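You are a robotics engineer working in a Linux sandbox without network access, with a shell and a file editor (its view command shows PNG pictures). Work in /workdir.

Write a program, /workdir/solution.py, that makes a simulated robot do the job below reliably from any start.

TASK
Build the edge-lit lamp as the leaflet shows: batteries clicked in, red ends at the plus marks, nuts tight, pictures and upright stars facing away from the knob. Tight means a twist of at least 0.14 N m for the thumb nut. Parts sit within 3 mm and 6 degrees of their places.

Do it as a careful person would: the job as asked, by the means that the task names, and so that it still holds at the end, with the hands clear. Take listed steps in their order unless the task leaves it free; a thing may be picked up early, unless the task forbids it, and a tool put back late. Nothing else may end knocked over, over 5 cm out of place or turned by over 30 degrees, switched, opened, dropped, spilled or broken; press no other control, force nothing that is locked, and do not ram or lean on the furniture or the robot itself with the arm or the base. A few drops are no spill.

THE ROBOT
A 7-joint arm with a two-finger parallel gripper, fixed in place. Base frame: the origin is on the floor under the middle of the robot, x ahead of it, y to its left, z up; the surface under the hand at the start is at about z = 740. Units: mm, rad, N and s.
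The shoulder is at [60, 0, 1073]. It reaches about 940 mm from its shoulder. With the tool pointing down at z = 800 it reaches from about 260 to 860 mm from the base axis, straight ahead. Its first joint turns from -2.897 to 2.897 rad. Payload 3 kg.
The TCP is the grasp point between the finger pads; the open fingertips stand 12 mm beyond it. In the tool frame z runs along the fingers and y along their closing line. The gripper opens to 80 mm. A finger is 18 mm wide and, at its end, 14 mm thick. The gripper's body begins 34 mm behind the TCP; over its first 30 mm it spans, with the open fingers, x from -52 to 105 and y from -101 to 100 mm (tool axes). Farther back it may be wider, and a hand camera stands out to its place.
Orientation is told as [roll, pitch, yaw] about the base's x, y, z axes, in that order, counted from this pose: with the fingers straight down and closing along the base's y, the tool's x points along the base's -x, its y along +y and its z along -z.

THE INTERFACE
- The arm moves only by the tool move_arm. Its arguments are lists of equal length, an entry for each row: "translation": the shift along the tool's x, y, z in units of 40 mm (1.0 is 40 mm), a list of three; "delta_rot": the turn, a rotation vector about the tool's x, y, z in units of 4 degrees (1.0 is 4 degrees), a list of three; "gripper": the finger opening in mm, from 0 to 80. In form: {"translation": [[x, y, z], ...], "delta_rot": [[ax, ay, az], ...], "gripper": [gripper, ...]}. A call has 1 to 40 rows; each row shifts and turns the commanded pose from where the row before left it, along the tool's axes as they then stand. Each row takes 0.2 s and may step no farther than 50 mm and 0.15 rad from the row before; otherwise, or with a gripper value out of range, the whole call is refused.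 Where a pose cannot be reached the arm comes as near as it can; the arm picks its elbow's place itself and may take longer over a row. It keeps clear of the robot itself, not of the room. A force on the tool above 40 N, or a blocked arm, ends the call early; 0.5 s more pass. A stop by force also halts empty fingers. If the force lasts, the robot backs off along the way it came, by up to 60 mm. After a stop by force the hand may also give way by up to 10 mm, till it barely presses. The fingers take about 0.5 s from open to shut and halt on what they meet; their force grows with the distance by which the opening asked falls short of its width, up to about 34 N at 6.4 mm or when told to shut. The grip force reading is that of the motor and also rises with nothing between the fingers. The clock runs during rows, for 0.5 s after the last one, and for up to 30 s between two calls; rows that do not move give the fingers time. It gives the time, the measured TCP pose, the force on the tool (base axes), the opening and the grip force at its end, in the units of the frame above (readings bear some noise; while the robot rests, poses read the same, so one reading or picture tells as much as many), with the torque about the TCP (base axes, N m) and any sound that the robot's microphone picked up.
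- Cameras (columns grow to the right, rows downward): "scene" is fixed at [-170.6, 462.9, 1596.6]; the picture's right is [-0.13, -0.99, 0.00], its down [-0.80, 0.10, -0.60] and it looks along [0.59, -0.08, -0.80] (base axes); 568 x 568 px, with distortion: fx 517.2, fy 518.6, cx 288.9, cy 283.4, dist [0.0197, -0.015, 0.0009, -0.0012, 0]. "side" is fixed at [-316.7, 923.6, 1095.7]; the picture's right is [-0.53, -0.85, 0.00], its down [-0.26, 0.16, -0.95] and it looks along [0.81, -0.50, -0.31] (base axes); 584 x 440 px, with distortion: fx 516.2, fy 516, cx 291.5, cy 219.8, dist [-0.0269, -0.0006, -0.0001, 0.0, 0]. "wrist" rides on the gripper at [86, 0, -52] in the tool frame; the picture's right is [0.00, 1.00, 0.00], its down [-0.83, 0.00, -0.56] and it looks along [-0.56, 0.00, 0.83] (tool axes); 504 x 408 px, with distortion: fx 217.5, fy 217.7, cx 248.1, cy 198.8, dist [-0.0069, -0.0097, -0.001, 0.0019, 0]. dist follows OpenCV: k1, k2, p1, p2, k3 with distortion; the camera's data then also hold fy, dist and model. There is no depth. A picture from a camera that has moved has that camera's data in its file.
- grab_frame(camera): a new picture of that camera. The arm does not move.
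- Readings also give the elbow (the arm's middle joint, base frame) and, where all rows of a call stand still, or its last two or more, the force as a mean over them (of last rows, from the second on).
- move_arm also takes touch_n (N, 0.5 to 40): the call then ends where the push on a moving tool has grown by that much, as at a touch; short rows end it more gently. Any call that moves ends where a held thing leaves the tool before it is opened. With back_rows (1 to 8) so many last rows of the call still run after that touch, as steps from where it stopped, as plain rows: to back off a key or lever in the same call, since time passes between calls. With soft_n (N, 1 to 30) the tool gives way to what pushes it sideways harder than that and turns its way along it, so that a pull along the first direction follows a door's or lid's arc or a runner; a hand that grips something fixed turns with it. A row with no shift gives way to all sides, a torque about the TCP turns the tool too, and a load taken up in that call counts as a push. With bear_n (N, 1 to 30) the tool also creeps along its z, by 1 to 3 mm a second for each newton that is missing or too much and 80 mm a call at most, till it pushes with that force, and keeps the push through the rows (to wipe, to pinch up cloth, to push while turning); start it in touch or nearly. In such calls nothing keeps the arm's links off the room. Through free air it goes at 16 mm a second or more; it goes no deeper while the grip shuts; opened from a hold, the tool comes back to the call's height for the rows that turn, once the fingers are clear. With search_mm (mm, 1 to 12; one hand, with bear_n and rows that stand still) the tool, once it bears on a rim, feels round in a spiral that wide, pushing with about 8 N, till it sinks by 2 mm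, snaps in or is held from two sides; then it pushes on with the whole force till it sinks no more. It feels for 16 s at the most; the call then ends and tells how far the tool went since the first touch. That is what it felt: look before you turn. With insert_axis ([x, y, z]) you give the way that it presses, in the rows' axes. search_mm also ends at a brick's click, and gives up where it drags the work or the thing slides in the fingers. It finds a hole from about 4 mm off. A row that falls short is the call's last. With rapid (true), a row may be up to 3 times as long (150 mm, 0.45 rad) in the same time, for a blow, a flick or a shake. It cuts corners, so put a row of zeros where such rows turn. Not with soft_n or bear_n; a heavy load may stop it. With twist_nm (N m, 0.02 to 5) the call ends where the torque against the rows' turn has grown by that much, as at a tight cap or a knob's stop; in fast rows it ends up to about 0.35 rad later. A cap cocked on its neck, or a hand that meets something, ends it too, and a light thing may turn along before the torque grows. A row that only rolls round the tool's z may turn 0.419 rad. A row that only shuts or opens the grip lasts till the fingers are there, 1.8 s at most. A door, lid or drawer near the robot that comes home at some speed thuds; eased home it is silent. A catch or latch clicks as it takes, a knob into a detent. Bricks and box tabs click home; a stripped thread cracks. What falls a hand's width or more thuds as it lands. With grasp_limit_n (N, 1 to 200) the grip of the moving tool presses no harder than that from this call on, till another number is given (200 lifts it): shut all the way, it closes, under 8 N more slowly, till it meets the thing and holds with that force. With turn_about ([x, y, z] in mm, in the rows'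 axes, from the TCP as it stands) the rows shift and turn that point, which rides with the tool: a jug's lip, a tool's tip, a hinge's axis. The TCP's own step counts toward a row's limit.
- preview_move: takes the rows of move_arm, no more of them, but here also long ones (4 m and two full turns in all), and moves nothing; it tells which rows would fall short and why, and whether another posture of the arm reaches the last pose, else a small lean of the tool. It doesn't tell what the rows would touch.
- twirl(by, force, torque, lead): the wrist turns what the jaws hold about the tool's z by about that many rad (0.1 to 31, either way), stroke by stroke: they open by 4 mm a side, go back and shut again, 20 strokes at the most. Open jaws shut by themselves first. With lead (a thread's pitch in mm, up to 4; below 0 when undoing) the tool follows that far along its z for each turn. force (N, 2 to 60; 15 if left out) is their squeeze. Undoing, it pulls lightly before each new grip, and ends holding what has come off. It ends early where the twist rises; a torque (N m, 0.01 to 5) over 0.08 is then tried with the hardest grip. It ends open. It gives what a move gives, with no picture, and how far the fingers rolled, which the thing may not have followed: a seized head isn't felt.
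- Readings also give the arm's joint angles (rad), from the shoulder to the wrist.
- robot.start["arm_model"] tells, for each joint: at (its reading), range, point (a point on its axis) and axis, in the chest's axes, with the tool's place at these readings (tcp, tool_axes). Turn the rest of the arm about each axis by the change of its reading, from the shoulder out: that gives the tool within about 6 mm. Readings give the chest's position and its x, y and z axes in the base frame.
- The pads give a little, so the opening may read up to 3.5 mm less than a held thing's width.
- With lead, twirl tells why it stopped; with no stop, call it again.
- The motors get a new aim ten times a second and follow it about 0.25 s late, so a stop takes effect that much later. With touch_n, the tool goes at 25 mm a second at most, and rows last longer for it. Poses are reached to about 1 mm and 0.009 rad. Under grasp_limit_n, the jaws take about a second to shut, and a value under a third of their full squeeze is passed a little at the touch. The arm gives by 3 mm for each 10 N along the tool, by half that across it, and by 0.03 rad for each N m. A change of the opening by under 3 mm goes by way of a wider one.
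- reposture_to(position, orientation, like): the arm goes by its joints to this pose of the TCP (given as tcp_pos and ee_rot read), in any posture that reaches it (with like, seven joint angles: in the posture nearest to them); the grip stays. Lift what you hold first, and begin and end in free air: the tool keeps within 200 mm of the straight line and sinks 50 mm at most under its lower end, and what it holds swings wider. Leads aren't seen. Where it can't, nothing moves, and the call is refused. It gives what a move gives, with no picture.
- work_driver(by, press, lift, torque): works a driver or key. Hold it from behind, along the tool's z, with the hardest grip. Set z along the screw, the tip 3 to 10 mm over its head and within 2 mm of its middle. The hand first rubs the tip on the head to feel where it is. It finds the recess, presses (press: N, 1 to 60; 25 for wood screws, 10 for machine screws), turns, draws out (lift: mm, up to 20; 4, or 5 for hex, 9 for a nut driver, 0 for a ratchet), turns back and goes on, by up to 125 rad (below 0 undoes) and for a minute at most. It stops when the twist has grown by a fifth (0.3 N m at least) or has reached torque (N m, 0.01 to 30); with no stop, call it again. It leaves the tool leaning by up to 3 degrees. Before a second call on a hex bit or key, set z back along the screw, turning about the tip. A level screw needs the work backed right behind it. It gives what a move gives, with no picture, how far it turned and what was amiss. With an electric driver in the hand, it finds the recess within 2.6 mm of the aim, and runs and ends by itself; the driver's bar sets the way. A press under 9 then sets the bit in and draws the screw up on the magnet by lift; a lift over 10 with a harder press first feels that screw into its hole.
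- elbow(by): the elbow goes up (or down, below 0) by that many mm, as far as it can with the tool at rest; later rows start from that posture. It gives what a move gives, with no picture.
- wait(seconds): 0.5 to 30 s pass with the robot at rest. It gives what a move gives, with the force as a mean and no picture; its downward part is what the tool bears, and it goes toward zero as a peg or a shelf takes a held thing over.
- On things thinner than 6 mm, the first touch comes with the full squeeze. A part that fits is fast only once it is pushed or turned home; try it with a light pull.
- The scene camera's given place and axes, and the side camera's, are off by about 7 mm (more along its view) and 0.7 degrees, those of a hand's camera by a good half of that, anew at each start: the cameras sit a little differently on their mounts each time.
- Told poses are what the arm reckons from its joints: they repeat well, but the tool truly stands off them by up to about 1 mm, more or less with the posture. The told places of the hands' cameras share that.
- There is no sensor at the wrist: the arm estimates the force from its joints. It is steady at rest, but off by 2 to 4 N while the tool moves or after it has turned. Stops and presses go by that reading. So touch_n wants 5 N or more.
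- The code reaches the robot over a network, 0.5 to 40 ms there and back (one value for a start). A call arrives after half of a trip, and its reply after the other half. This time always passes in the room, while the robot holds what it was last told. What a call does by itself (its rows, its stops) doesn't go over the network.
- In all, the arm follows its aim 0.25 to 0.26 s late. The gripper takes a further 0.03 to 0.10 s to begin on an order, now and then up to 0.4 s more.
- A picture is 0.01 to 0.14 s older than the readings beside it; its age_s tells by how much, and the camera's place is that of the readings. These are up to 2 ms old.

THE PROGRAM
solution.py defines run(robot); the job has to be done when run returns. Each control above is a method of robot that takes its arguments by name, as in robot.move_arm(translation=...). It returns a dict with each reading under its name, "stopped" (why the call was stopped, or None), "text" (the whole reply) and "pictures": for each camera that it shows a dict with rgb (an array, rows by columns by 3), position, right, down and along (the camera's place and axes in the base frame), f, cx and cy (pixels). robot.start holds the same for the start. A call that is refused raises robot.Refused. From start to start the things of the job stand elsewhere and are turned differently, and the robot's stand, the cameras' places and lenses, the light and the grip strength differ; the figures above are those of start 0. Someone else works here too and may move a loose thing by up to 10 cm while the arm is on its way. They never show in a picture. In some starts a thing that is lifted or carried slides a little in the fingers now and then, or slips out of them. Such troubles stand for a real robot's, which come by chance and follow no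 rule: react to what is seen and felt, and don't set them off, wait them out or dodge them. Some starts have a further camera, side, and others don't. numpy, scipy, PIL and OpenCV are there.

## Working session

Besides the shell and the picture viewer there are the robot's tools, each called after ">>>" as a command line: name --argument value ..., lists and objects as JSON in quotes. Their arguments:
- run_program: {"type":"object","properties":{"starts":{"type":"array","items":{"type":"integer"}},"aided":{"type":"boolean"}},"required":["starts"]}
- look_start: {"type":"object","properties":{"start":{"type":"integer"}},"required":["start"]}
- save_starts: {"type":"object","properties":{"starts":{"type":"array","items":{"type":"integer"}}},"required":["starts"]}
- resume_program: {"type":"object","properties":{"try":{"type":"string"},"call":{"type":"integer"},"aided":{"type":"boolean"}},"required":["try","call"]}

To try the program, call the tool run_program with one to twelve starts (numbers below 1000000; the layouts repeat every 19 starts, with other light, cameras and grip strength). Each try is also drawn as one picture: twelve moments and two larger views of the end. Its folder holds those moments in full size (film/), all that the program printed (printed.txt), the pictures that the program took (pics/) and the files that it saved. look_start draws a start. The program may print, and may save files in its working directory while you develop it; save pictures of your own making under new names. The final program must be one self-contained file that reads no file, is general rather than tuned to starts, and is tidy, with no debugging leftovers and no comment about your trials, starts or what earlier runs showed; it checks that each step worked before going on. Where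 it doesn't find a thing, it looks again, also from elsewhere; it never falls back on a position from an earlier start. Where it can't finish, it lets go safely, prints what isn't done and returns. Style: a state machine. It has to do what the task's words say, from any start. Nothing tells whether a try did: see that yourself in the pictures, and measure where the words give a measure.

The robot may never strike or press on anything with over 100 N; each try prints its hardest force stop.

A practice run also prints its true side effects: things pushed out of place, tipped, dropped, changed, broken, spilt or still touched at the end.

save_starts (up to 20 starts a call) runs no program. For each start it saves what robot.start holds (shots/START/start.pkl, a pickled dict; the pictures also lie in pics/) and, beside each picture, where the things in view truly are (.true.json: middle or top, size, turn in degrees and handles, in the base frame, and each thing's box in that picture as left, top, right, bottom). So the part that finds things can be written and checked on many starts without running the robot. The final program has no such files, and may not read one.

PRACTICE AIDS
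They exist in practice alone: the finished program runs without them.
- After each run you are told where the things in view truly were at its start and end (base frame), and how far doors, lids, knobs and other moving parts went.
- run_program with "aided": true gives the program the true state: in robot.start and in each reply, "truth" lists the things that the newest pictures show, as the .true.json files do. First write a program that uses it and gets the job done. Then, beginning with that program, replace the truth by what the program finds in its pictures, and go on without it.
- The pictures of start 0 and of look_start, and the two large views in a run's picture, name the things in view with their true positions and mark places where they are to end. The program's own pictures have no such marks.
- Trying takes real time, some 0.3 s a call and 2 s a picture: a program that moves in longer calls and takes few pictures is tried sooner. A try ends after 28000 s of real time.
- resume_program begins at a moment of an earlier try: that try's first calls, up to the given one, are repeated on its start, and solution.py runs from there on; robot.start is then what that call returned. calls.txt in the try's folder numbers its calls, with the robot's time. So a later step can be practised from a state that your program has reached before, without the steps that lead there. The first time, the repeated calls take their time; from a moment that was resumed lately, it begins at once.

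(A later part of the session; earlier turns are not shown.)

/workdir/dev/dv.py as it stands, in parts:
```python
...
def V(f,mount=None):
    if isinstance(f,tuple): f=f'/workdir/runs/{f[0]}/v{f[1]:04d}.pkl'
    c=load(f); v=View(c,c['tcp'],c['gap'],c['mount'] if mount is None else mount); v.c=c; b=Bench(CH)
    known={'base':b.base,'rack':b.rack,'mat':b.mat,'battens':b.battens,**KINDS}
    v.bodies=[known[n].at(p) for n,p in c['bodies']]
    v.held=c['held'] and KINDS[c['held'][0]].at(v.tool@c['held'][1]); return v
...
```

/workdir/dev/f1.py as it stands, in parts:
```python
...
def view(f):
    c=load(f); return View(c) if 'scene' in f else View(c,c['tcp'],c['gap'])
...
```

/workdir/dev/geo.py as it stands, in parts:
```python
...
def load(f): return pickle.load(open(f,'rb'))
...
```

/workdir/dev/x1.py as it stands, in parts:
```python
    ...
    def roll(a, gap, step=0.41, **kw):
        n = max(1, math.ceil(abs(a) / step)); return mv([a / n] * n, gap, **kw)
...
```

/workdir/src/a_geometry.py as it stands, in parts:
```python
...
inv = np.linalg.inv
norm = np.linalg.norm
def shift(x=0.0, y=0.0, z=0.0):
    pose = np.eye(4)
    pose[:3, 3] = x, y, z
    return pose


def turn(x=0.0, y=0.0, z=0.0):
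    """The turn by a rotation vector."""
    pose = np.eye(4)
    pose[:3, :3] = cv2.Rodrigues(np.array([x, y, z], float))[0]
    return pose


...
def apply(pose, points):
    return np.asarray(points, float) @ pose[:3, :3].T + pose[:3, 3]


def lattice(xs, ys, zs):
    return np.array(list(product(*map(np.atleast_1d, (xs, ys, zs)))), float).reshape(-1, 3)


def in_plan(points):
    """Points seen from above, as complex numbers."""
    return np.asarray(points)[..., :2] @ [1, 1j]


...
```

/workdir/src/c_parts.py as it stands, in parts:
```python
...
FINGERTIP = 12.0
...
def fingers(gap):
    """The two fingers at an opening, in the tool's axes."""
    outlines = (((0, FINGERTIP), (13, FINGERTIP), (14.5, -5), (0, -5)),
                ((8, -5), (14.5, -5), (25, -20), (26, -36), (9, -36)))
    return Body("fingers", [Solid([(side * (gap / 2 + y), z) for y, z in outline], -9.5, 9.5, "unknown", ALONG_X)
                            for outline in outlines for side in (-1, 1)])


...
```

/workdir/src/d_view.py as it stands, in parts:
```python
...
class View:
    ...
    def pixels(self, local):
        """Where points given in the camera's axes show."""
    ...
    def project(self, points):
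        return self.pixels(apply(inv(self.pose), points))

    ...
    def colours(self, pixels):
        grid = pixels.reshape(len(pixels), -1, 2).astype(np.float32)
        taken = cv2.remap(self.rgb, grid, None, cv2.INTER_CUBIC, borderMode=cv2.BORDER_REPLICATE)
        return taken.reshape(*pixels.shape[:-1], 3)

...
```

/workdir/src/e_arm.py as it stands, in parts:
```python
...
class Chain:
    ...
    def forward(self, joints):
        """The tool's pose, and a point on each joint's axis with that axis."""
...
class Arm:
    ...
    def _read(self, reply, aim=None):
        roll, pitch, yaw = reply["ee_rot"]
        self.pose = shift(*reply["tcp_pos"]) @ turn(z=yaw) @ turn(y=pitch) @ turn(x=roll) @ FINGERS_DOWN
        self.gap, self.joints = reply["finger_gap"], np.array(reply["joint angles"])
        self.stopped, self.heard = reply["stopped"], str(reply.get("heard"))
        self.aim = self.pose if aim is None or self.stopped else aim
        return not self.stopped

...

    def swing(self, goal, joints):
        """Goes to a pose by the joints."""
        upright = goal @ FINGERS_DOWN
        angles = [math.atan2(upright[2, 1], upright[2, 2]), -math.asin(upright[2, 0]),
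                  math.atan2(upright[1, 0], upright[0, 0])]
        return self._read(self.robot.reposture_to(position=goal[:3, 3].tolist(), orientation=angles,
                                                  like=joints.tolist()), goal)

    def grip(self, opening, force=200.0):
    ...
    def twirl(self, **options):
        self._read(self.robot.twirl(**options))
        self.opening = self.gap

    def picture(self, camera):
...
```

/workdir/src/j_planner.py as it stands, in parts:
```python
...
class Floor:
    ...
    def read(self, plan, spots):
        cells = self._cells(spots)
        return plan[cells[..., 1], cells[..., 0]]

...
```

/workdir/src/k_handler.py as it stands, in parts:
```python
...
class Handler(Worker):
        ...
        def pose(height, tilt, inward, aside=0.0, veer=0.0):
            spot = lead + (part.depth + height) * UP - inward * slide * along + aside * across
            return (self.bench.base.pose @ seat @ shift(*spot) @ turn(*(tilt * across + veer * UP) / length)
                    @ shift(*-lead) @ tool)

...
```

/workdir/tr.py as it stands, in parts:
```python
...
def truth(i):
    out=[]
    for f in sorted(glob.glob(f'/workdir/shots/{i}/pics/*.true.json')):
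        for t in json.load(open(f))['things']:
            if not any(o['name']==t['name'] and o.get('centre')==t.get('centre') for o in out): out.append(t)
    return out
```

```bash
cd /workdir; cat dev/hooks.py dev/dv.py dev/p1.py dev/h1.py dev/st.py dev/sum.sh dev/lg.sh dev/v1.py
```

```text
# ---- development hooks (not part of the final program)
import pickle, time, sys
np.set_printoptions(precision=2, suppress=True, linewidth=200)
class Logged:
    """counts calls, logs them"""
    def __init__(s, robot): s.r = robot; s.n = 0; s.start = robot.start; s.Refused = robot.Refused; s.log = open('log.txt', 'w'); s.t = 0; s.truth = None
    def __getattr__(s, k):
        f = getattr(s.r, k)
        def g(**kw):
            o = f(**kw); s.n += 1; s.t = o.get('t', s.t)
            if s.t > 2300: raise SystemExit('dev time cap')
            if k == 'twirl' or 'heard' in o['text']: s.log.write('   RAW ' + repr({a: b for a, b in o.items() if a not in ('text', 'pictures', 'tcp_pos', 'ee_rot', 'joint angles', 'elbow', 'chest position', 'chest axes', 'truth')})[:700] + '\n')
            if o.get('truth'): s.truth = o['truth']
            if k != 'grab_frame':
                extra = [l for l in o['text'].split('\n') if not l.startswith(('t:', 'tcp', 'ee_', 'contact', 'wrist_t', 'finger_g', 'grasp_f', 'joint a', 'elbow', 'chest', 'joints allow', 'mean force'))]
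                opts = {a: b for a, b in kw.items() if a not in ('translation', 'delta_rot', 'gripper', 'position', 'orientation', 'like')}
                s.log.write(f"  {s.n} t{s.t} {k[:4]} {len(kw.get('gripper', []))} {opts} {o['tcp_pos']} {o['ee_rot']} F{o['contact_force']} T{o['wrist_torque']} g{o['finger_gap']}/{o['grasp_force']} {' | '.join(extra)[:260]}\n"); s.log.flush()
            return o
        return g
LOG = None
def note(*a):
    LOG.log.write(' '.join(str(x) for x in a) + '\n'); LOG.log.flush()
_pic = Worker.picture
def _picture(self):
    p = dict(self.arm.picture('wrist')); p['tcp'] = self.arm.pose[:3, 3].copy(); p['gap'] = self.arm.gap; p['mount'] = self.mount
    p['bodies'] = [(b.name, b.pose) for b in self.bench.bodies()]; p['held'] = self.held and (self.held.name, self.held.pose); p['table'] = self.bench.table
    p['truth'] = LOG.truth
    pickle.dump(p, open(f'v{LOG.n:04d}.pkl', 'wb')); note(f'  {LOG.n} picture')
    return View(p, p['tcp'], p['gap'], self.mount)
Worker.picture = _picture
def six(a, b): return (offset(a, b) * [1, 1, 1, 1e3, 1e3, 1e3]).round(1)
def dump(job):
    w = job.hand; B = w.bench; F = job.floor
    pickle.dump(dict(mount=w.mount, table=B.table, aim=w.arm.aim, opening=w.arm.opening, fixed=[b.pose for b in (B.base, B.rack, B.mat, B.battens)], loose=[(p.name, p.pose) for p in B.loose],
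        fitted={i: (p.name, p.pose) for i, p in B.fitted.items()}, floor=(F.corner, F.strange), home=job.rack_home), open(f's{LOG.n:04d}.pkl', 'wb')); note('  state', LOG.n)
def restore_bench(B, s):
    B.table = s['table']; B.base.pose, B.rack.pose, B.mat.pose, B.battens.pose = s['fixed']; B.loose = [B.kinds[n].at(p) for n, p in s['loose']]; B.fitted = {i: B.kinds[n].at(p) for i, (n, p) in s['fitted'].items()}
    F = Floor.__new__(Floor); F.bench = B; F.corner, F.strange = s['floor']; st = np.arange(0, 1400, CELL); F.spots = F.corner + st + 1j * st[:, None]; return F
def restore(job, f):
    s = pickle.load(open(f, 'rb')); w = job.hand; w.mount, w.arm.aim, w.arm.opening, job.rack_home = s['mount'], s['aim'], s['opening'], s['home']; job.floor = restore_bench(job.bench, s)
def run(robot):
    global LOG
    LOG = Logged(robot); job = Job(LOG)
    import glob
    if robot.start['t'] > 0:
        for f in sorted(glob.glob('/workdir/runs/*/s0*.pkl'), reverse=True):
            if norm(pickle.load(open(f, 'rb'))['aim'][:3, 3] - robot.start['tcp_pos']) < 2.2 and f' t{robot.start["t"]} ' in open(f[:-9] + 'log.txt').read():
                LOG.n = int(f[-8:-4]); restore(job, f); note('restored', f); return job.run(State.CHOOSE)
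        raise SystemExit('no state')
    job.run()
import sys,glob,time,os; sys.path[:0]=['/workdir','/workdir/dev']
for f in sorted(glob.glob('/workdir/src/[a-z]_*.py')): exec(compile(open(f).read(),f,'exec'))
from geo import load,save,tile,gam
from tr import truth
np.set_printoptions(precision=2,suppress=True,linewidth=200)
KINDS=make_kinds(); CH=Chain(load('/workdir/shots/0/start.pkl'))
def pics(d): return sorted(glob.glob(f'/workdir/runs/{d}/v*.pkl'))
def V(f,mount=None):
    if isinstance(f,tuple): f=f'/workdir/runs/{f[0]}/v{f[1]:04d}.pkl'
    c=load(f); v=View(c,c['tcp'],c['gap'],c['mount'] if mount is None else mount); v.c=c; b=Bench(CH)
    known={'base':b.base,'rack':b.rack,'mat':b.mat,'battens':b.battens,**KINDS}
    v.bodies=[known[n].at(p) for n,p in c['bodies']]
    v.held=c['held'] and KINDS[c['held'][0]].at(v.tool@c['held'][1]); return v
def img(v,s=1.5,bodies=(),g=.75,crop=None,lab=''):
    im=cv2.resize(gam(np.clip(v.rgb*190,0,255),g),None,fx=s,fy=s,interpolation=cv2.INTER_CUBIC)
    for b in bodies:
        e=Edges(v,b,[o for o in [*v.bodies,v.held] if o and o.name!=b.name],2)
        if not len(e.points): continue
        T=inv(v.pose)@b.pose
        for p,m in zip(v.pixels(apply(T,e.points)),e.misfit(T)): cv2.circle(im,tuple(int(x) for x in((p+.5)*s*16-8)),10,(0,255,0) if abs(m)<.6 else (255,0,0),-1,cv2.LINE_AA,4)
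    if crop: im=im[int(crop[1]*s):int(crop[3]*s),int(crop[0]*s):int(crop[2]*s)]
    im=np.ascontiguousarray(im); cv2.putText(im,lab,(3,14),0,.5,(255,255,0),1); return im
def out(ims,n=3,f='a'): save(f'/workdir/pics/{f}.png',tile(ims,n))
def six(a,b): return offset(a,b)*[1,1,1,1e3,1e3,1e3]
def note(*a): pass
exec((lambda s:s[s.index('def restore_bench'):s.index('def restore(')])(open('/workdir/dev/hooks.py').read()))
# offline planning through a whole job, from saved surveys
exec(open('/workdir/dev/dv.py').read())
def bench_of(i):
    d=glob.glob(f'/workdir/runs/007_start{i}')
    cs=[load(f) for f in pics(f'007_start{i}')[:3]] if d and i!=4 else [load(f'/workdir/runs/006_start{i}/s{k}.pkl') for k in range(3)]
    vs=[View(c,c['tcp'],c['gap']) for c in cs]; B=Bench(CH); T=truth(i)
    g=lambda n,z:[flat(*t['centre'][:2],z or t['centre'][2],math.radians(t['yaw'])) for t in T if t['name']==n]
    B.base.pose=g('lamp base',751)[0]; B.move_rack(g('star panel',746)[0])
    m=B.search(B.mat,MAT_LOOK,740,vs,least=.66); B.mat.pose=m[0] if m else None
    K=B.kinds; B.loose+=[K['deck'].at(g('slotted deck',760)[0])]+[K['battery'].at(p) for p in g('battery',0)]+[K[t+' bar'].at(g(t+' light bar',740)[0]) for t in ROWS]; B.battens.pose=B.named('deck')[0].pose
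    B.loose+=[K['nut'].at(p) for p in B.search(K['nut'],NUT_LOOK,740,vs,4)]
    return B,Floor(B,vs)
def draw(B,F,way=()):
    im=np.repeat((255-F.strange*120)[...,None],3,2).astype(np.uint8); im=cv2.resize(im,None,fx=2.5,fy=2.5,interpolation=0)
    px=lambda p:np.rint(np.c_[((in_plan(p)-F.corner)/2).real,((in_plan(p)-F.corner)/2).imag]).astype(np.int32)
    for b,c in [(b,(0,0,200)) for b in B.bodies()]+[(B.base.at(w),(255,0,0)) for w in way[-1:]]: cv2.polylines(im,[cv2.convexHull(px(apply(b.pose,b.corners)))],True,c,1)
    cv2.circle(im,tuple(px([CH.shoulder])[0].tolist()),394,(0,160,0),1); return im[::-1][150:570,90:560]
def simulate(i):
    B,F=bench_of(i); o=[f'{i}: nuts{len(B.named("nut"))}']; t=time.time(); im=draw(B,F)
    def fetch(parts,sh=()):
        pl=[best_plan(B,[p],F.parking(p,sh),False) for p in parts]; p=min(filter(None,pl),key=lambda p:p.cost,default=None)
        if not p: o.append('CANTFETCH-'+parts[0].name); return False
        p.part.pose=p.goal; o.append(f'park-{p.part.name}({p.cost:.1f})'); return True
    try:
        for k in range(8):
            if F.base_is_placed(): break
            way,bl=F.base_way()
            if k==0: im=draw(B,F,way)
            if bl:
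                if not fetch(bl,way): break
            else:
                p=best_plan(B,[B.base],way[-1:]); o.append(f'base{six(way[0],way[-1])[[0,1,5]].round()}'+(f'({p.cost:.1f})' if p else 'NOGRIP')); B.move_lamp(way[-1])
    except Setback as e: o.append(str(e).upper())
    for s,(n,seat) in enumerate(STEPS):
        for k in range(4):
            parts=B.named(n)
            if not parts: p=None; break
            p=best_plan(B,parts,[B.base.pose@seat@f for f in parts[0].flips])
            if p: break
            try:
                if n in RACK_SLOTS:
                    d=max(25,132-apply(inv(B.rack.pose),CH.shoulder)[1]-PANE_REACH); best_push(B,B.rack,BEHIND_GREEN_PANE); B.move_rack(B.rack.pose@shift(y=-d)); o.append(f'rack{d:.0f}')
                elif n=='deck': best_push(B,parts[0],BEYOND_DECK_SLOT); parts[0].pose=parts[0].pose@shift(y=-35); o.append('pulldeck')
                elif not fetch(parts): break
            except Setback as e: o.append(str(e).upper()); break
        if not p: o.append('NOPLAN-'+n)
        elif p.cost>2.5: o.append(f'{n}({p.cost:.1f})')
        if parts:
            q=p.part if p else parts[0]; B.loose.remove(q); B.fitted[s]=q.at(B.base.pose@seat)
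    print(' '.join(o),f'{time.time()-t:.0f}s',flush=True); im=np.ascontiguousarray(im); cv2.putText(im,str(i),(5,20),0,.7,(255,0,0),2); return im
if __name__=='__main__':
    from multiprocessing import Pool
    L=[int(a) for a in sys.argv[1:]] or range(19)
    out([cv2.resize(i,None,fx=.66,fy=.66,interpolation=cv2.INTER_AREA) for i in Pool(2).map(simulate,L,1)],5)
exec(open('/workdir/dev/dv.py').read())
def sheet_pose(view, sheet):
    """Finds how a thin sheet, seen edge-on, has slid between the fingers, from the corners along its rim."""
    solid, pads = sheet.solids[0], view.tool @ shift(z=4)
    to_pads = inv(pads) @ sheet.pose
    corners = apply(to_pads, np.unique(solid.corners * [1, 0, 1], axis=0))
    corners = corners[np.argsort(np.angle((corners - corners.mean(0)) @ [1, 0, 1j]))]
    eye = apply(inv(pads), view.pose[:3, 3])
    sides = [(a, b) for a, b in zip(corners, np.roll(corners, -1, 0)) if np.cross(b - a, eye - a)[1] > 0]
    ends = np.unique(np.vstack(sides), axis=0)
    shares = np.linspace(0, 1, 25)[1:-1, None]
    points = np.vstack([ends] + [a + (b - a) * shares for a, b in sides])
    slides = lattice(np.arange(-8, 8.1), np.arange(-1.5, 7, 1.5), np.arange(-0.4, 0.401, 0.01))
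    moved = (points @ [1, 0, 1j]) * np.exp(-1j * slides[:, 2:]) + in_plan(slides)[:, None]
    local = apply(inv(view.pose) @ pads, np.stack([moved.real, np.broadcast_to(points[:, 1], moved.shape), moved.imag], -1))
    where = view.pixels(local)
    aside = (2 * view.focal[0] / local[..., 2:] + 2) * [1, 0]
    middle, left, right, above, below = (view.colours(where + step) for step in (0, -aside, aside, (0, -1.5), (0, 1.5)))
    seen = (where[..., 1] > 3) & (where[..., 1] < view.project(apply(view.tool, (29, 0, -33)))[1] - 4)
    ridge = np.minimum(np.minimum(norm(middle - left, axis=-1), norm(middle - right, axis=-1)) / 0.12, 1)
    step = np.minimum(norm(above - below, axis=-1) / 0.15, 1)
    rim = (seen * (ridge - 0.3 - step))[:, len(ends):].reshape(len(slides), len(sides), -1)
    rows = where[:, len(ends):, 1].reshape(rim.shape)
    score = ((rim * np.abs(np.gradient(rows, axis=2))).sum((1, 2)) + K * (seen * (step - 0.5))[:, :len(ends)].sum(1)
             - np.abs(slides) @ PR)
    x, z, pitch = slides[score.argmax()]; sheet_pose.o = (slides[score.argmax()], round(score.max()), round(score[np.abs(slides).sum(1).argmin()]))
    return pads @ shift(x, 0, z) @ turn(y=pitch) @ inv(pads) @ sheet.pose
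K=20; PR=[1.5,2,60]
ims=[]; last=None
for f in sorted(glob.glob('/workdir/runs/01[12]_*/v*.pkl')):
    c=load(f)
    if not c['held'] or not ('pane' in c['held'][0]): continue
    key=(f.split('/')[3],c['held'][0]); cnt=cnt+1 if key==last else 0; last=key
    if cnt>('star' in key[1]): continue
    v=V(f); t=time.time(); P=sheet_pose(v,v.held); t=time.time()-t
    p,sh,_=measure(v.held,[v],v.bodies,FIRMLY_HELD,(6,3,2),v.tool)
    print(f[-12:-4],key[1][:6],*sheet_pose.o,'| std',six(v.tool,p@inv(v.held.pose)@v.tool)[[0,2,4]].round(1),round(sh,2),round(t,1),end='  ##  ' if len(ims)%1 else '\n')
    if 'star' in key[1] or 'pane'==key[1][-4:]:
        im=img(v,1.6,[])
        for p in v.project(apply(P,v.held.corners)): cv2.circle(im,tuple(int(x) for x in (p+.5)*1.6),2,(255,0,0),-1)
        im=im[int(100*1.6):int(400*1.6),int(218*1.6):int(278*1.6)].copy(); cv2.putText(im,f[-12:-4],(3,14),0,.45,(255,255,0),1); ims.append(im)
out(ims,17)
# per-step one-liners: held measure, entry, short, seated
import sys,re,glob
for d in sys.argv[1:]:
  for f in sorted(glob.glob(f'/workdir/runs/{d}/log.txt')):
    o=[]; 
    for l in open(f):
        w=re.sub(r'[\[\]]',' ',l).split()
        if not w: continue
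        if w[0]=='STEP': o.append('|'+''.join(x[0] for x in w[2:w.index('cost')] )); k=0
        elif w[0] in('held','slid') and k<2:
            v=[float(x) for x in w[1:]]
            if w[0]=='slid' or abs(v[0])>1.5 or abs(v[2])>1.5 or abs(v[4])>20: o.append(f'{w[0][0]}({v[0]:.0f},{v[2]:.0f},{v[4]:.0f};{v[6]})')
            k+=1
        elif w[0]=='short' and abs(float(w[1]))>1.2: o.append('sh'+w[1]); k=9
        elif w[0]=='SETBACK': o.append('!')
    print(f.split('/')[3][4:], re.sub(r'( sh[-0-9.]+| !){6,}',' !!!',' '.join(o)))
#!/bin/bash
/workdir/dev/lg.sh "$@" | grep -v '^found' | grep -v RAW | grep -v GRIP | grep -v '^ state' | grep -v '^\(t:\|tcp\|ee_\|joint\|elbow\|chest\|contact\|wrist_\|finger\|grasp\|strokes\)' | sed 's/ {touch_n:8.0}//; s/\] \[[-0-9.,]*\] F/] F/' | tr '\n' ';' | sed 's/STEP/\nSTEP/g; s/\[ */[/g; s/ *\]/]/g; s/; /;/g'
#!/bin/bash
# lg.sh RUN FROM TO WIDTH : compact log (plain unstopped moves are left out unless ALL=1)
awk -v a=${2:-0} -v b=${3:-99999} '{ if ($1 ~ /^[0-9]+$/) n=$1; if (n>=a && n<=b) print }' /workdir/runs/$1/log.txt | grep -v ' picture$' | ( [ -n "$ALL" ] && cat || grep -Ev '^ +[0-9]+ t[0-9.]+ (move [0-9]+|repo 0) \{\} .*g[0-9./]+ $' ) | sed "s/, /,/g; s/{}//; s/  */ /g; s/the force on the tool changed by as much as was asked.*as far as the tool got/TOUCH/; s/the force on the tool changed by as much.*/TOUCH/; s/'insert_axis': \[[^]]*\],\?//; s/'//g; s/{grasp_limit_n: 200.0}/GRIP/; s/ T\[[^]]*\]//; s/: /:/g" | sed "s,\] \([01]\.[0-9]*\) \[.*,] \1," | cut -c1-${4:-260}
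exec(open('/workdir/dev/dv.py').read())
from collections import defaultdict
from multiprocessing import Pool
def one(d):
    o=[]; L=open(d+'/log.txt').read().split('\n')
    for i,l in enumerate(L):
        if l.startswith(' SEATED'):
            n=int([x for x in L[:i] if x.endswith('picture')][-1].split()[0]); 
            s=load(sorted(f for f in glob.glob(d+'/s0*.pkl') if int(f[-8:-4])>=n)[0]); B=Bench(CH); restore_bench(B,s); v=V(f'{d}/v{n:04d}.pkl')
            for k,p in B.fitted.items():
                e=Edges(v,p,B.bodies(p),2).expected
                q,sh,_=measure(p,[v],B.bodies(p),SEATED,(4,2)); o.append((p.name,d[-2:],n,k==max(B.fitted),e,round(sh,2),six(p.pose,q).round(1)))
    return o
if __name__=='__main__':
    R=sum(Pool(2).map(one,sorted(glob.glob('/workdir/runs/'+sys.argv[1]))),[]); D=defaultdict(list)
    for r in R: D[r[0].split()[-1] if r[0]!='star panel' else r[0]].append(r)
    for k,rs in D.items():
        ok=[r for r in rs if r[4]>=25]; A=np.array([r[6] for r in ok])
        print(k,len(rs),len(ok),'exp',np.percentile([r[4] for r in rs],[5,50,95]),'share',np.percentile([r[5] for r in ok],[0,5,50]),'|d|95',np.percentile(np.abs(A),97,0))
        for r in sorted(ok,key=lambda r:r[5])[:5]: print('    ',*r)
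```

```bash
cd /workdir; cat dev/x2.py; for r in runs/013* runs/014* runs/015*; do echo $r; grep -E 'RAW|twir' $r/log.txt | cut -c1-330 | head -12; done; cat tr.py; cat dev/geo.py | head -45
```

```text
def run(robot):
    global LOG
    LOG = Logged(robot); job = Job(LOG); restore(job, '/workdir/runs/012_start29/s0101.pkl'); h = job.hand; a = h.arm; B = h.bench
    a.aim = a.pose; B.loose.remove(B.named('blue bar')[0]); pink = B.fitted[0]
    blue = B.kinds['blue bar'].at(B.base.pose @ shift(y=16)); home = B.base.pose.copy()
    def look(tag):
        v = h.picture(); p, s = track(B.base, v, [pink, blue], STANDING); B.move_lamp(p); blue.pose = B.base.pose @ shift(y=16)
        q, s2, _ = measure(pink, [v], [B.base, blue], np.array([.5, 1, .5, .3, .01, .01]), (6, 4, 3, 2))
        print(tag, 'gap', a.gap, 'lamp', six(home, p)[[0, 1, 5]], 'hand y', round(apply(inv(B.base.pose), a.pose[:3, 3])[1] - 16, 1), 'pink', six(pink.pose, q)[[1, 2, 3]], round(s2, 2))
    look('held')
    for g in (14.4, 15.4, 16.4):
        a.grip(g); look(g); a.grip(0); look('shut')
    a.grip(14.6); a.move(raised(a.aim, 25), speed=40); look('lifted')
runs/013_start28
runs/014_start28
runs/015_start29
import json,glob,numpy as np
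def truth(i):
    out=[]
    for f in sorted(glob.glob(f'/workdir/shots/{i}/pics/*.true.json')):
        for t in json.load(open(f))['things']:
            if not any(o['name']==t['name'] and o.get('centre')==t.get('centre') for o in out): out.append(t)
    return out
import numpy as np, cv2, pickle
def load(f): return pickle.load(open(f,'rb'))
def KD(c): return np.array([[c['f'],0,c['cx']],[0,c['fy'],c['cy']],[0,0,1.]]), np.array(c['dist'],float)
def Rc(c): return np.array([c['right'],c['down'],c['along']],float)
def proj(c,P):
    P=np.asarray(P,float); sh=P.shape[:-1]; X=(P.reshape(-1,3)-c['position'])@Rc(c).T
    x=X[:,0]/X[:,2]; y=X[:,1]/X[:,2]; k1,k2,p1,p2,k3=c['dist']; r=x*x+y*y; g=1+r*(k1+r*(k2+r*k3))
    u=x*g+2*p1*x*y+p2*(r+2*x*x); v=y*g+p1*(r+2*y*y)+2*p2*x*y
    return np.stack([u*c['f']+c['cx'],v*c['fy']+c['cy']],-1).reshape(*sh,2)
def rays(c,uv):
    K,D=KD(c); n=cv2.undistortPoints(np.asarray(uv,float).reshape(-1,1,2),K,D).reshape(-1,2)
    return np.c_[n,np.ones(len(n))]@Rc(c)
def onz(c,uv,z):
    d=rays(c,uv); return c['position']+d*((z-c['position'][2])/d[:,2])[:,None]
def plane(c,o,ex,ey,w,h,res):
    xs=(np.arange(int(w/res))+.5)*res-w/2; ys=h/2-(np.arange(int(h/res))+.5)*res
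    P=np.array(o,float)+xs[None,:,None]*np.array(ex,float)+ys[:,None,None]*np.array(ey,float)
    uv=proj(c,P).astype(np.float32)
    return cv2.remap(c['rgb'],uv[...,0],uv[...,1],cv2.INTER_CUBIC)
def save(f,im): cv2.imwrite(f,np.ascontiguousarray(im[:,:,::-1]))
def grid(im,c0,w,h,res,step=5,lab=''):
    im=im.copy(); ov=im.copy()
    for x in np.arange(np.ceil((c0[0]-w/2)/step)*step,c0[0]+w/2,step):
        u=int((x-c0[0]+w/2)/res); cv2.line(ov,(u,0),(u,im.shape[0]),(0,255,255),1)
        if x%(2*step)==0: cv2.putText(im,'%g'%x,(u+1,10),0,.35,(255,255,0),1); cv2.putText(ov,'%g'%x,(u+1,10),0,.35,(255,255,0),1)
    for y in np.arange(np.ceil((c0[1]-h/2)/step)*step,c0[1]+h/2,step):
        v=int((h/2-(y-c0[1]))/res); cv2.line(ov,(0,v),(im.shape[1],v),(0,255,255),1)
        if y%(2*step)==0: cv2.putText(im,'%g'%y,(1,v-1),0,.35,(255,255,0),1); cv2.putText(ov,'%g'%y,(1,v-1),0,.35,(255,255,0),1)
    im=cv2.addWeighted(im,.75,ov,.25,0); cv2.putText(im,lab,(25,im.shape[0]-6),0,.5,(255,80,255),1); return im
def gam(im,g=.6): return (255*(im/255.)**g).astype(np.uint8)
def cut(c,ax,val,c0,w,h,res,lab='',step=5,g=.6):
    if ax=='z': im=plane(c,[c0[0],c0[1],val],[1,0,0],[0,1,0],w,h,res)
    if ax=='y': im=plane(c,[c0[0],val,c0[1]],[1,0,0],[0,0,1],w,h,res)
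    if ax=='x': im=plane(c,[val,c0[0],c0[1]],[0,1,0],[0,0,1],w,h,res)
    return grid(gam(im,g),c0,w,h,res,step,f'{lab} {ax}={val}')
def tile(ims,n):
    h=max(i.shape[0] for i in ims); w=max(i.shape[1] for i in ims)
    ims=[np.pad(i,((0,h-i.shape[0]+2),(0,w-i.shape[1]+2),(0,0))) for i in ims]; ims+=[ims[0]*0]*(-len(ims)%n)
    return np.vstack([np.hstack(ims[i:i+n]) for i in range(0,len(ims),n)])
def up(c,s=1.6,crop=None,g=.8,flip=True):
    im=c['rgb'][::-1,::-1] if flip else c['rgb']
    if crop: im=im[crop[1]:crop[3],crop[0]:crop[2]]
    return gam(cv2.resize(np.ascontiguousarray(im),None,fx=s,fy=s,interpolation=cv2.INTER_CUBIC),g)grep: runs/013_start28/log.txt: No such file or directory
grep: runs/014_start28/log.txt: No such file or directory
```

```bash
cd /workdir; ls runs/013_start28 runs/014_start28; cut -c1-300 runs/013_start28/printed.txt | head -30;  cut -c1-300 runs/014_start28/printed.txt | head -40; grep -h RAW runs/012_start23/log.txt | grep -i roll | cut -c1-420 | head -8; cat dev/x1.py; python -c "
from tr import truth
for t in truth(2): print({k:v for k,v in t.items() if k!='box'})" | cut -c1-200
```

```text
runs/013_start28:
calls.txt
film
film.png
printed.txt
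solution.py

runs/014_start28:
calls.txt
film
film.png
printed.txt
solution.py
['stopped', 'text', 't', 'tcp_pos', 'ee_rot', 'contact_force', 'wrist_torque', 'finger_gap', 'grasp_force', 'joint angles', 'elbow', "joints allow a turn about the tool's z of", 'chest position', 'chest axes', 'truth', 'pictures', 'arm_model']
ready t 482.6 z 807.2 yaw 2.175 q7 -1.002 F [-0.4, 2.4, 2.2] Tz -0.37 g 29.9 nut ([492.0, 630.0, 802.0], -18.0) deck -41.0  
stroke0 t 485.1 z 806.9 yaw 1.049 q7 0.049 F [0.4, -2.4, -1.0] Tz 0.14 g 20.1 nut ([493.0, 630.0, 802.0], -82.0) deck -41.0 STOP 
stroke1 t 490.8 z 805.8 yaw -0.258 q7 1.25 F [-2.1, -1.6, -4.0] Tz 0.37 g 20.1 nut ([492.0, 630.0, 801.0], 131.0) deck -41.0 STOP 
back t 493.4 z 805.6 yaw 2.196 q7 -1.03 F [-1.2, -1.3, -0.4] Tz -0.13 g 30.1 nut ([492.0, 630.0, 801.0], 131.0) deck -41.0  
shut t 494.3 z 805.6 yaw 2.194 q7 -1.028 F [-0.5, -1.5, 0.3] Tz -0.07 g 20.1 nut ([492.0, 630.0, 801.0], 131.0) deck -41.0  
fine t 495.0 z 805.6 yaw 2.114 q7 -0.955 F [-0.5, 0.3, -0.8] Tz 0.01 g 20.1 nut ([492.0, 630.0, 801.0], 126.0) deck -41.0  
fine t 495.7 z 805.6 yaw 2.033 q7 -0.88 F [-0.7, -0.1, -0.5] Tz -0.07 g 20.1 nut ([492.0, 630.0, 801.0], 122.0) deck -41.0  
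fine t 496.4 z 805.6 yaw 1.951 q7 -0.803 F [-1.0, -0.3, -0.3] Tz 0.02 g 20.1 nut ([492.0, 630.0, 801.0], 117.0) deck -41.0  
fine t 497.1 z 805.6 yaw 1.874 q7 -0.731 F [-1.5, -1.2, -1.3] Tz -0.04 g 20.1 nut ([492.0, 630.0, 801.0], 113.0) deck -41.0  
fine t 497.8 z 805.5 yaw 1.794 q7 -0.658 F [-1.8, -1.5, -1.9] Tz 0.08 g 20.1 nut ([492.0, 630.0, 801.0], 108.0) deck -41.0  
fine t 498.6 z 805.5 yaw 1.717 q7 -0.585 F [-2.0, -1.4, -2.1] Tz -0.06 g 20.1 nut ([492.0, 630.0, 801.0], 103.0) deck -41.0  
fine t 499.2 z 805.5 yaw 1.635 q7 -0.508 F [-0.4, -1.8, -1.8] Tz 0.03 g 20.1 nut ([492.0, 630.0, 801.0], 99.0) deck -41.0  
fine t 499.9 z 805.5 yaw 1.557 q7 -0.436 F [-1.2, -2.1, -1.3] Tz -0.02 g 20.1 nut ([492.0, 630.0, 801.0], 94.0) deck -41.0  
fine t 500.7 z 805.5 yaw 1.468 q7 -0.354 F [-1.1, -1.2, -2.1] Tz 0.05 g 20.1 nut ([492.0, 630.0, 801.0], 89.0) deck -41.0  
fine t 501.6 z 805.5 yaw 1.389 q7 -0.281 F [-1.7, -2.0, -1.4] Tz 0.02 g 20.1 nut ([492.0, 630.0, 801.0], 85.0) deck -41.0  
open t 502.5 z 805.5 yaw 1.389 q7 -0.281 F [-1.6, -1.6, -1.5] Tz 0.02 g 30.1 nut ([492.0, 630.0, 801.0], 85.0) deck -41.0  
None 6.004 3
twirl t 523.7 z 804.5 yaw -0.546 q7 1.501 F [-0.7, -3.6, -4.6] Tz 0.26 g 30.3 nut ([492.0, 630.0, 800.0], 102.0) deck -41.0  
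None 6.004 3
twirl t 550.5 z 804.0 yaw -0.265 q7 1.239 F [-0.7, -2.9, -4.9] Tz 0.21 g 29.8 nut ([492.0, 630.0, 800.0], 118.0) deck -41.0  
T -0.38 -0.06 T -0.4 -0.1 T -0.45 -0.16 T -0.37 -0.11 T -0.36 0.01 T -0.32 -0.1 T -0.28 0.01 T -0.42 -0.05 T -0.39 -0.11 T -0.36 -0.06 T -0.41 -0.11 stroke10 t 546.4 z 804.1 yaw -0.401 q7 1.389 F [-0.5, 1.4, -3.1] Tz -0.11 g 19.7 nut ([424.0, 370.0, 747.0], 174.0) deck -41.0  
T -0.43 -0.05 stroke11 t 552.9 z 804.3 yaw -0.414 q7 1.407 F [-0.4, 1.4, -0.1] Tz -0.05 g 20.1 nut ([424.0, 370.0, 747.0], 174.0) deck -41.0  
shut t 556.6 z 804.7 yaw 2.4 q7 -1.216 F [-1.4, 2.3, 3.3] Tz -0.36 g 19.7 nut ([424.0, 370.0, 747.0], 174.0) deck -41.0  
  -160.0 -0.38  ;  -177.0 -0.23  ;  166.0 -0.31  ;  149.0 -0.36  ;  132.0 -0.25  ;  115.0 -0.1  ;  97.0 -0.14  ;  79.0 -0.07  ; t 562.5 z 804.2 yaw -0.002 q7 1.03 F [-1.0, 0.3, 0.8] Tz -0.07 g 19.7 nut ([424.0, 370.0, 747.0], 174.0) deck -41.0  
shut t 566.0 z 804.7 yaw 2.423 q7 -1.232 F [-0.1, 5.9, 3.2] Tz -0.43 g 20.1 nut ([424.0, 370.0, 747.0], 174.0) deck -41.0  
  62.0 -0.35  ;  45.0 -0.33  ;  28.0 -0.27  ;  10.0 -0.27  ;  -7.0 -0.24  ;  -24.0 -0.11  ;  -30.0 -0.17  ;  -42.0 0.01  ; t 571.8 z 804.3 yaw 0.026 q7 1.009 F [-0.1, -0.2, 0.1] Tz 0.01 g 19.7 nut ([424.0, 370.0, 747.0], 174.0) deck -41.0  
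shut t 575.6 z 804.4 yaw 2.438 q7 -1.246 F [-1.0, 1.8, 2.9] Tz -0.13 g 20.1 nut ([424.0, 370.0, 747.0], 174.0) deck -41.0  
  -42.0 -0.25  ;  -50.0 -0.17  ;  -50.0 -0.28  ;  -50.0 -0.34  ;  -50.0 -0.16  ;  -50.0 -0.21  ; t 580.6 z 805.5 yaw 0.633 q7 0.454 F [-0.1, 2.3, -2.2] Tz -0.21 g 20.1 nut ([424.0, 370.0, 747.0], 174.0) deck -41.0  
None 6.004 3 None
twirl t 604.5 z 804.4 yaw -0.37 q7 1.353 F [-0.8, 0.5, -0.6] Tz -0.12 g 29.6 nut ([424.0, 370.0, 747.0], 174.0) deck -41.0  
the twist at the wrist rose to the torque asked for 0.035 2 None
twirl t 625.7 z 804.2 yaw 2.484 q7 -1.299 F [0.0, 3.9, 2.9] Tz -0.31 g 29.8 nut ([424.0, 370.0, 747.0], 174.0) deck -41.0  
   RAW {'stopped': None, 't': 571.3, 'contact_force': [2.3, -0.1, 3.0], 'mean force': [1.95, -0.3, 2.82], 'wrist_torque': [0.17, 0.3, -0.17], 'finger_gap': 32.1, 'grasp_force': 0.1, 'fingers rolled': 19.548, 'strokes': 7}
   RAW {'stopped': None, 't': 630.9, 'contact_force': [2.0, 0.8, 3.6], 'mean force': [1.72, 0.63, 3.43], 'wrist_torque': [0.15, 0.33, -0.07], 'finger_gap': 32.1, 'grasp_force': 0.0, 'fingers rolled': 15.708, 'strokes': 6}
   RAW {'stopped': 'the twist at the wrist rose to the torque asked for', 't': 662.0, 'contact_force': [1.4, 0.8, 3.0], 'mean force': [1.34, 0.39, 3.03], 'wrist_torque': [0.08, 0.26, -0.18], 'finger_gap': 31.7, 'grasp_force': 0.0, 'fingers rolled': 2.461, 'strokes': 4}
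   RAW {'stopped': None, 't': 753.0, 'contact_force': [1.3, 0.3, 2.5], 'mean force': [1.52, 0.05, 1.69], 'wrist_torque': [0.14, 0.28, -0.14], 'finger_gap': 32.6, 'grasp_force': 0.0, 'fingers rolled': 19.199, 'strokes': 7}
   RAW {'stopped': None, 't': 813.2, 'contact_force': [1.3, -0.8, 2.5], 'mean force': [1.2, -0.71, 2.32], 'wrist_torque': [0.17, 0.17, -0.04], 'finger_gap': 32.6, 'grasp_force': 0.1, 'fingers rolled': 15.708, 'strokes': 6}
   RAW {'stopped': 'the twist at the wrist rose to the torque asked for', 't': 850.2, 'contact_force': [1.4, 0.4, 1.1], 'mean force': [1.25, 0.41, 1.19], 'wrist_torque': [-0.02, 0.22, -0.07], 'finger_gap': 33.0, 'grasp_force': 0.0, 'fingers rolled': 5.114, 'strokes': 4}
   RAW {'stopped': None, 't': 940.9, 'contact_force': [1.7, -0.5, 1.8], 'mean force': [1.58, -0.37, 1.93], 'wrist_torque': [0.25, 0.04, 0.1], 'finger_gap': 32.1, 'grasp_force': 0.0, 'fingers rolled': 19.024, 'strokes': 7}
   RAW {'stopped': None, 't': 1000.4, 'contact_force': [1.3, -0.4, 2.0], 'mean force': [1.44, -0.18, 2.04], 'wrist_torque': [0.22, 0.17, -0.05], 'finger_gap': 32.1, 'grasp_force': 0.1, 'fingers rolled': 15.533, 'strokes': 6}
import math
def run(robot):
    st = dict(o=robot.start)
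    def rep(tag, o):
        st['o'] = o
        T = {t['name']: t for t in (o.get('truth') or [])}
        n, b = T.get('thumb nut'), T.get('slotted deck')
        print(tag, 't', o['t'], 'z', o['tcp_pos'][2], 'yaw', o['ee_rot'][2], 'q7', o['joint angles'][6], 'F', o['contact_force'], 'Tz', o['wrist_torque'][2], 'g', o['finger_gap'],
              'nut', n and (n['centre'], n['yaw']), 'deck', b and b['yaw'], 'STOP' if o['stopped'] else '', o.get('heard') or '', flush=True)
    def mv(rolls, gap, dz=0.0, **kw):
        n = len(rolls)
        return robot.move_arm(translation=[[0, 0, dz / 40 / n]] * n, delta_rot=[[0, 0, math.degrees(r) / 4] for r in rolls], gripper=[gap] * n, **kw)
    def roll(a, gap, step=0.41, **kw):
        n = max(1, math.ceil(abs(a) / step)); return mv([a / n] * n, gap, **kw)
    mv([0], 30); roll(-1.4 - robot.start['joint angles'][6], 30, dz=2.4)
    def back(): mv([0], 30); return roll(-1.4 - st['o']['joint angles'][6], 30)
    for k in range(12):
        a = mv([0], 0, grasp_limit_n=200); st['o'] = o = roll(2.8, 0); print('T', a['wrist_torque'][2], o['wrist_torque'][2], end=' ')
        if k > 9: rep(f'stroke{k}', o)
        back()
    last, stuck = None, 0
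    for k in range(4):
        rep('shut', mv([0], 0))
        for j in range(8):
            o = roll(0.3, 0); st['o'] = o; n = [t for t in o['truth'] if t['name'] == 'thumb nut']; y = n and n[0]['yaw']
            print(' ', y, o['wrist_torque'][2], o['stopped'] or '', o.get('heard') or '', end=';')
            stuck += y == last or (last is not None and abs(y - last) < 3); last = y
            if stuck > 4: break
        rep('', o); back()
        if stuck > 4: break
    for f in (15, 40):
        o = robot.twirl(by=6, force=f, torque=0.22); print(o['stopped'], o['fingers rolled'], o['strokes'], o.get('heard')); rep('twirl', mv([0], 30))
{'name': 'lamp base', 'centre': [558.0, 546.0, 769.0], 'size': [220.0, 170.0, 58.0], 'yaw': -53.0, 'tilt': 0, 'foot_top_z': [740.0, 798.0]}
{'name': 'green light bar', 'centre': [119.0, 637.0, 749.0], 'size': [120.0, 14.0, 18.0], 'yaw': 132.0, 'tilt': 0, 'foot_top_z': [740.0, 758.0]}
{'name': 'pink light bar', 'centre': [225.0, 608.0, 749.0], 'size': [120.0, 14.0, 18.0], 'yaw': -28.0, 'tilt': 0, 'foot_top_z': [740.0, 758.0]}
{'name': 'blue light bar', 'centre': [457.0, 456.0, 749.0], 'size': [120.0, 14.0, 18.0], 'yaw': -32.0, 'tilt': 0, 'foot_top_z': [740.0, 758.0]}
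{'name': 'short panel', 'centre': [614.0, 128.0, 763.0], 'size': [141.0, 4.0, 33.0], 'yaw': -23.0, 'tilt': 0, 'foot_top_z': [746.0, 779.0]}
{'name': 'short panel', 'centre': [632.0, 168.0, 763.0], 'size': [141.0, 4.0, 33.0], 'yaw': -23.0, 'tilt': 0, 'foot_top_z': [746.0, 779.0]}
{'name': 'long panel', 'centre': [649.0, 209.0, 763.0], 'size': [191.0, 4.0, 33.0], 'yaw': -23.0, 'tilt': 0, 'foot_top_z': [746.0, 779.0]}
{'name': 'star panel', 'centre': [667.0, 249.0, 763.0], 'size': [191.0, 4.0, 33.0], 'yaw': -23.0, 'tilt': 0, 'foot_top_z': [746.0, 779.0]}
{'name': 'green pane', 'centre': [684.0, 289.0, 786.0], 'size': [116.0, 4.0, 80.0], 'yaw': -23.0, 'tilt': 0, 'foot_top_z': [746.0, 826.0]}
{'name': 'pink pane', 'centre': [702.0, 330.0, 805.0], 'size': [116.0, 4.0, 118.0], 'yaw': -23.0, 'tilt': 0, 'foot_top_z': [746.0, 864.0]}
{'name': 'blue pane', 'centre': [719.0, 370.0, 822.0], 'size': [116.0, 4.0, 152.0], 'yaw': -23.0, 'tilt': 0, 'foot_top_z': [746.0, 898.0]}
{'name': 'slotted deck', 'centre': [342.0, 720.0, 773.0], 'size': [228.0, 178.0, 27.0], 'yaw': -55.0, 'tilt': 0, 'foot_top_z': [760.0, 787.0]}
{'name': 'battery', 'centre': [740.0, 455.0, 747.0], 'size': [48.0, 14.0, 14.0], 'yaw': 150.0, 'tilt': 0, 'foot_top_z': [740.0, 754.0]}
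{'name': 'battery', 'centre': [260.0, 476.0, 747.0], 'size': [48.0, 14.0, 14.0], 'yaw': -66.0, 'tilt': 0, 'foot_top_z': [740.0, 754.0]}
{'name': 'battery', 'centre': [385.0, 399.0, 747.0], 'size': [48.0, 14.0, 14.0], 'yaw': -128.0, 'tilt': 0, 'foot_top_z': [740.0, 754.0]}
{'name': 'thumb nut', 'centre': [368.0, 446.0, 747.0], 'size': [21.0, 21.0, 14.0], 'yaw': -64.0, 'tilt': 0, 'foot_top_z': [740.0, 754.0]}
```

```bash
cd /workdir; cp -r src src_ctx4; python - <<'EOF'
import re
def sub(f, a, b, n=1):
    s = open(f).read(); assert s.count(a) >= 1, (f, a); open(f, 'w').write(s.replace(a, b, n))
# parts
sub('src/c_parts.py', '''    outlines = (((0, FINGERTIP), (13, FINGERTIP), (14.5, -5), (0, -5)),
                ((8, -5), (14.5, -5), (25, -20), (26, -36), (9, -36)))''', '''    outlines = (((0, FINGERTIP), (13.8, FINGERTIP), (15.3, -5), (0, -5)),
                ((8, -5), (15.3, -5), (25, -20), (26, -36), (9, -36)))''')
# arm
sub('src/e_arm.py', '''    def swing(self, goal, joints):
        """Goes to a pose by the joints."""
''', '''    def swing(self, goal, joints, splits=3):
        """Goes to a pose by the joints, in halves where the whole way is refused."""
''')
sub('src/e_arm.py', '''        return self._read(self.robot.reposture_to(position=goal[:3, 3].tolist(), orientation=angles,
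                                                  like=joints.tolist()), goal)
''', '''        try:
            reply = self.robot.reposture_to(position=goal[:3, 3].tolist(), orientation=angles, like=joints.tolist())
        except self.robot.Refused:
            if not splits:
                raise
            half = (self.joints + joints) / 2
            return self.swing(self.chain.forward(half)[0], half, splits - 1) and self.swing(goal, joints, splits - 1)
        return self._read(reply, goal)
''')
sub('src/e_arm.py', '''        self._read(self.robot.twirl(**options))
        self.opening = self.gap
''', '''        """Turns what is between the jaws; gives how far the fingers rolled."""
        reply = self.robot.twirl(**options)
        self._read(reply)
        self.opening = self.gap
        return reply["fingers rolled"]
''')
# finder
open('src/f_finder.py', 'a').write('''

def slide_of_sheet(view, sheet):
    """The pose of a plain sheet, seen edge-on, that has slid between the fingers; None if it sits as before.

    The sheet's rim shows as a narrow ridge, with a step in colour at each of its corners.
    """
    pads = view.tool @ shift(z=4)
    corners = apply(inv(pads) @ sheet.pose, np.unique(sheet.corners * [1, 0, 1], axis=0))
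    corners = corners[np.argsort(np.angle((corners - corners.mean(0)) @ [1, 0, 1j]))]
    eye = apply(inv(pads), view.pose[:3, 3])
    sides = [(a, b) for a, b in zip(corners, np.roll(corners, -1, 0)) if np.cross(b - a, eye - a)[1] > 0]
    ends = np.unique(np.vstack(sides), axis=0)
    points = np.vstack([ends] + [a + (b - a) * np.linspace(0, 1, 25)[1:-1, None] for a, b in sides])
    slides = lattice(np.arange(-8, 8.1), np.arange(-1.5, 7, 1.5), np.arange(-0.4, 0.401, 0.01))
    moved = (points @ [1, 0, 1j]) * np.exp(-1j * slides[:, 2:]) + in_plan(slides)[:, None]
    moved = np.stack([moved.real, np.broadcast_to(points[:, 1], moved.shape), moved.imag], -1)
    local = apply(inv(view.pose) @ pads, moved)
    where, aside = view.pixels(local), (2 * view.focal[0] / local[..., 2:] + 2) * [1, 0]
    middle, left, right, above, below = (view.colours(where + step) for step in (0, -aside, aside, (0, -1.5), (0, 1.5)))
    seen = (where[..., 1] > 3) & (where[..., 1] < view.project(apply(view.tool, (29, 0, -33)))[1] - 4)
    ridge = np.minimum(np.minimum(norm(middle - left, axis=-1), norm(middle - right, axis=-1)) / 0.12, 1)
    step = np.minimum(norm(above - below, axis=-1) / 0.15, 1)
    rim = (seen * (ridge - 0.3 - step))[:, len(ends):].reshape(len(slides), len(sides), -1)
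    lengths = np.abs(np.gradient(where[:, len(ends):, 1].reshape(rim.shape), axis=2))
    sizes = np.abs(slides) @ [1.5, 2, 60]
    scores = (rim * lengths).sum((1, 2)) + 20 * (seen * (step - 0.5))[:, :len(ends)].sum(1) - sizes
    x, z, pitch = slides[scores.argmax()]
    note(' sheet', x, z, round(pitch, 2), round(scores.max() - scores[sizes < 4].max()))
    if scores.max() < scores[sizes < 4].max() + 12:
        return None
    return pads @ shift(x, 0, z) @ turn(y=pitch) @ inv(pads) @ sheet.pose
''')
EOF
cat > dev/h2.py <<'EOF'
exec(open('/workdir/dev/dv.py').read())
def note(*a): print(*a[1:], end=' | ')
last=None
for f in sorted(glob.glob('/workdir/runs/01[12]_*/v*.pkl')):
    c=load(f)
    if not c['held'] or not ('pane'==c['held'][0][-4:] or 'star' in c['held'][0]): continue
    key=(f.split('/')[3],c['held'][0]); cnt=cnt+1 if key==last else 0; last=key
    if cnt>1: continue
    v=V(f); print(f[-12:-4],key[1][:6],end=' '); P=slide_of_sheet(v,v.held); print('SLID' if P is not None else '')
EOF
python dev/h2.py
```

```text
11/v0155 star p 0.0 -1.5 0.0 0 | 
t9/v0173 star p 1.0 -1.5 0.01 1 | 
t9/v0273 blue p -2.0 0.0 0.03 0 | 
t9/v0294 pink p 1.0 -1.5 0.0 12 | 
19/v0212 star p 0.0 0.0 0.0 0 | 
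19/v0214 star p 1.0 -1.5 -0.01 3 | 
20/v0266 star p -1.0 0.0 -0.02 0 | 
22/v0267 star p -1.0 0.0 0.0 0 | 
23/v0223 star p -1.0 0.0 0.0 0 | 
23/v0227 star p -1.0 0.0 0.0 0 | 
23/v0363 blue p 0.0 0.0 0.0 0 | 
28/v0225 star p 0.0 0.0 0.01 0 | 
29/v0276 star p -3.0 0.0 0.14 13 | SLID
29/v0284 star p 4.0 0.0 0.12 25 | SLID
30/v0224 star p -1.0 0.0 0.01 0 | 
```

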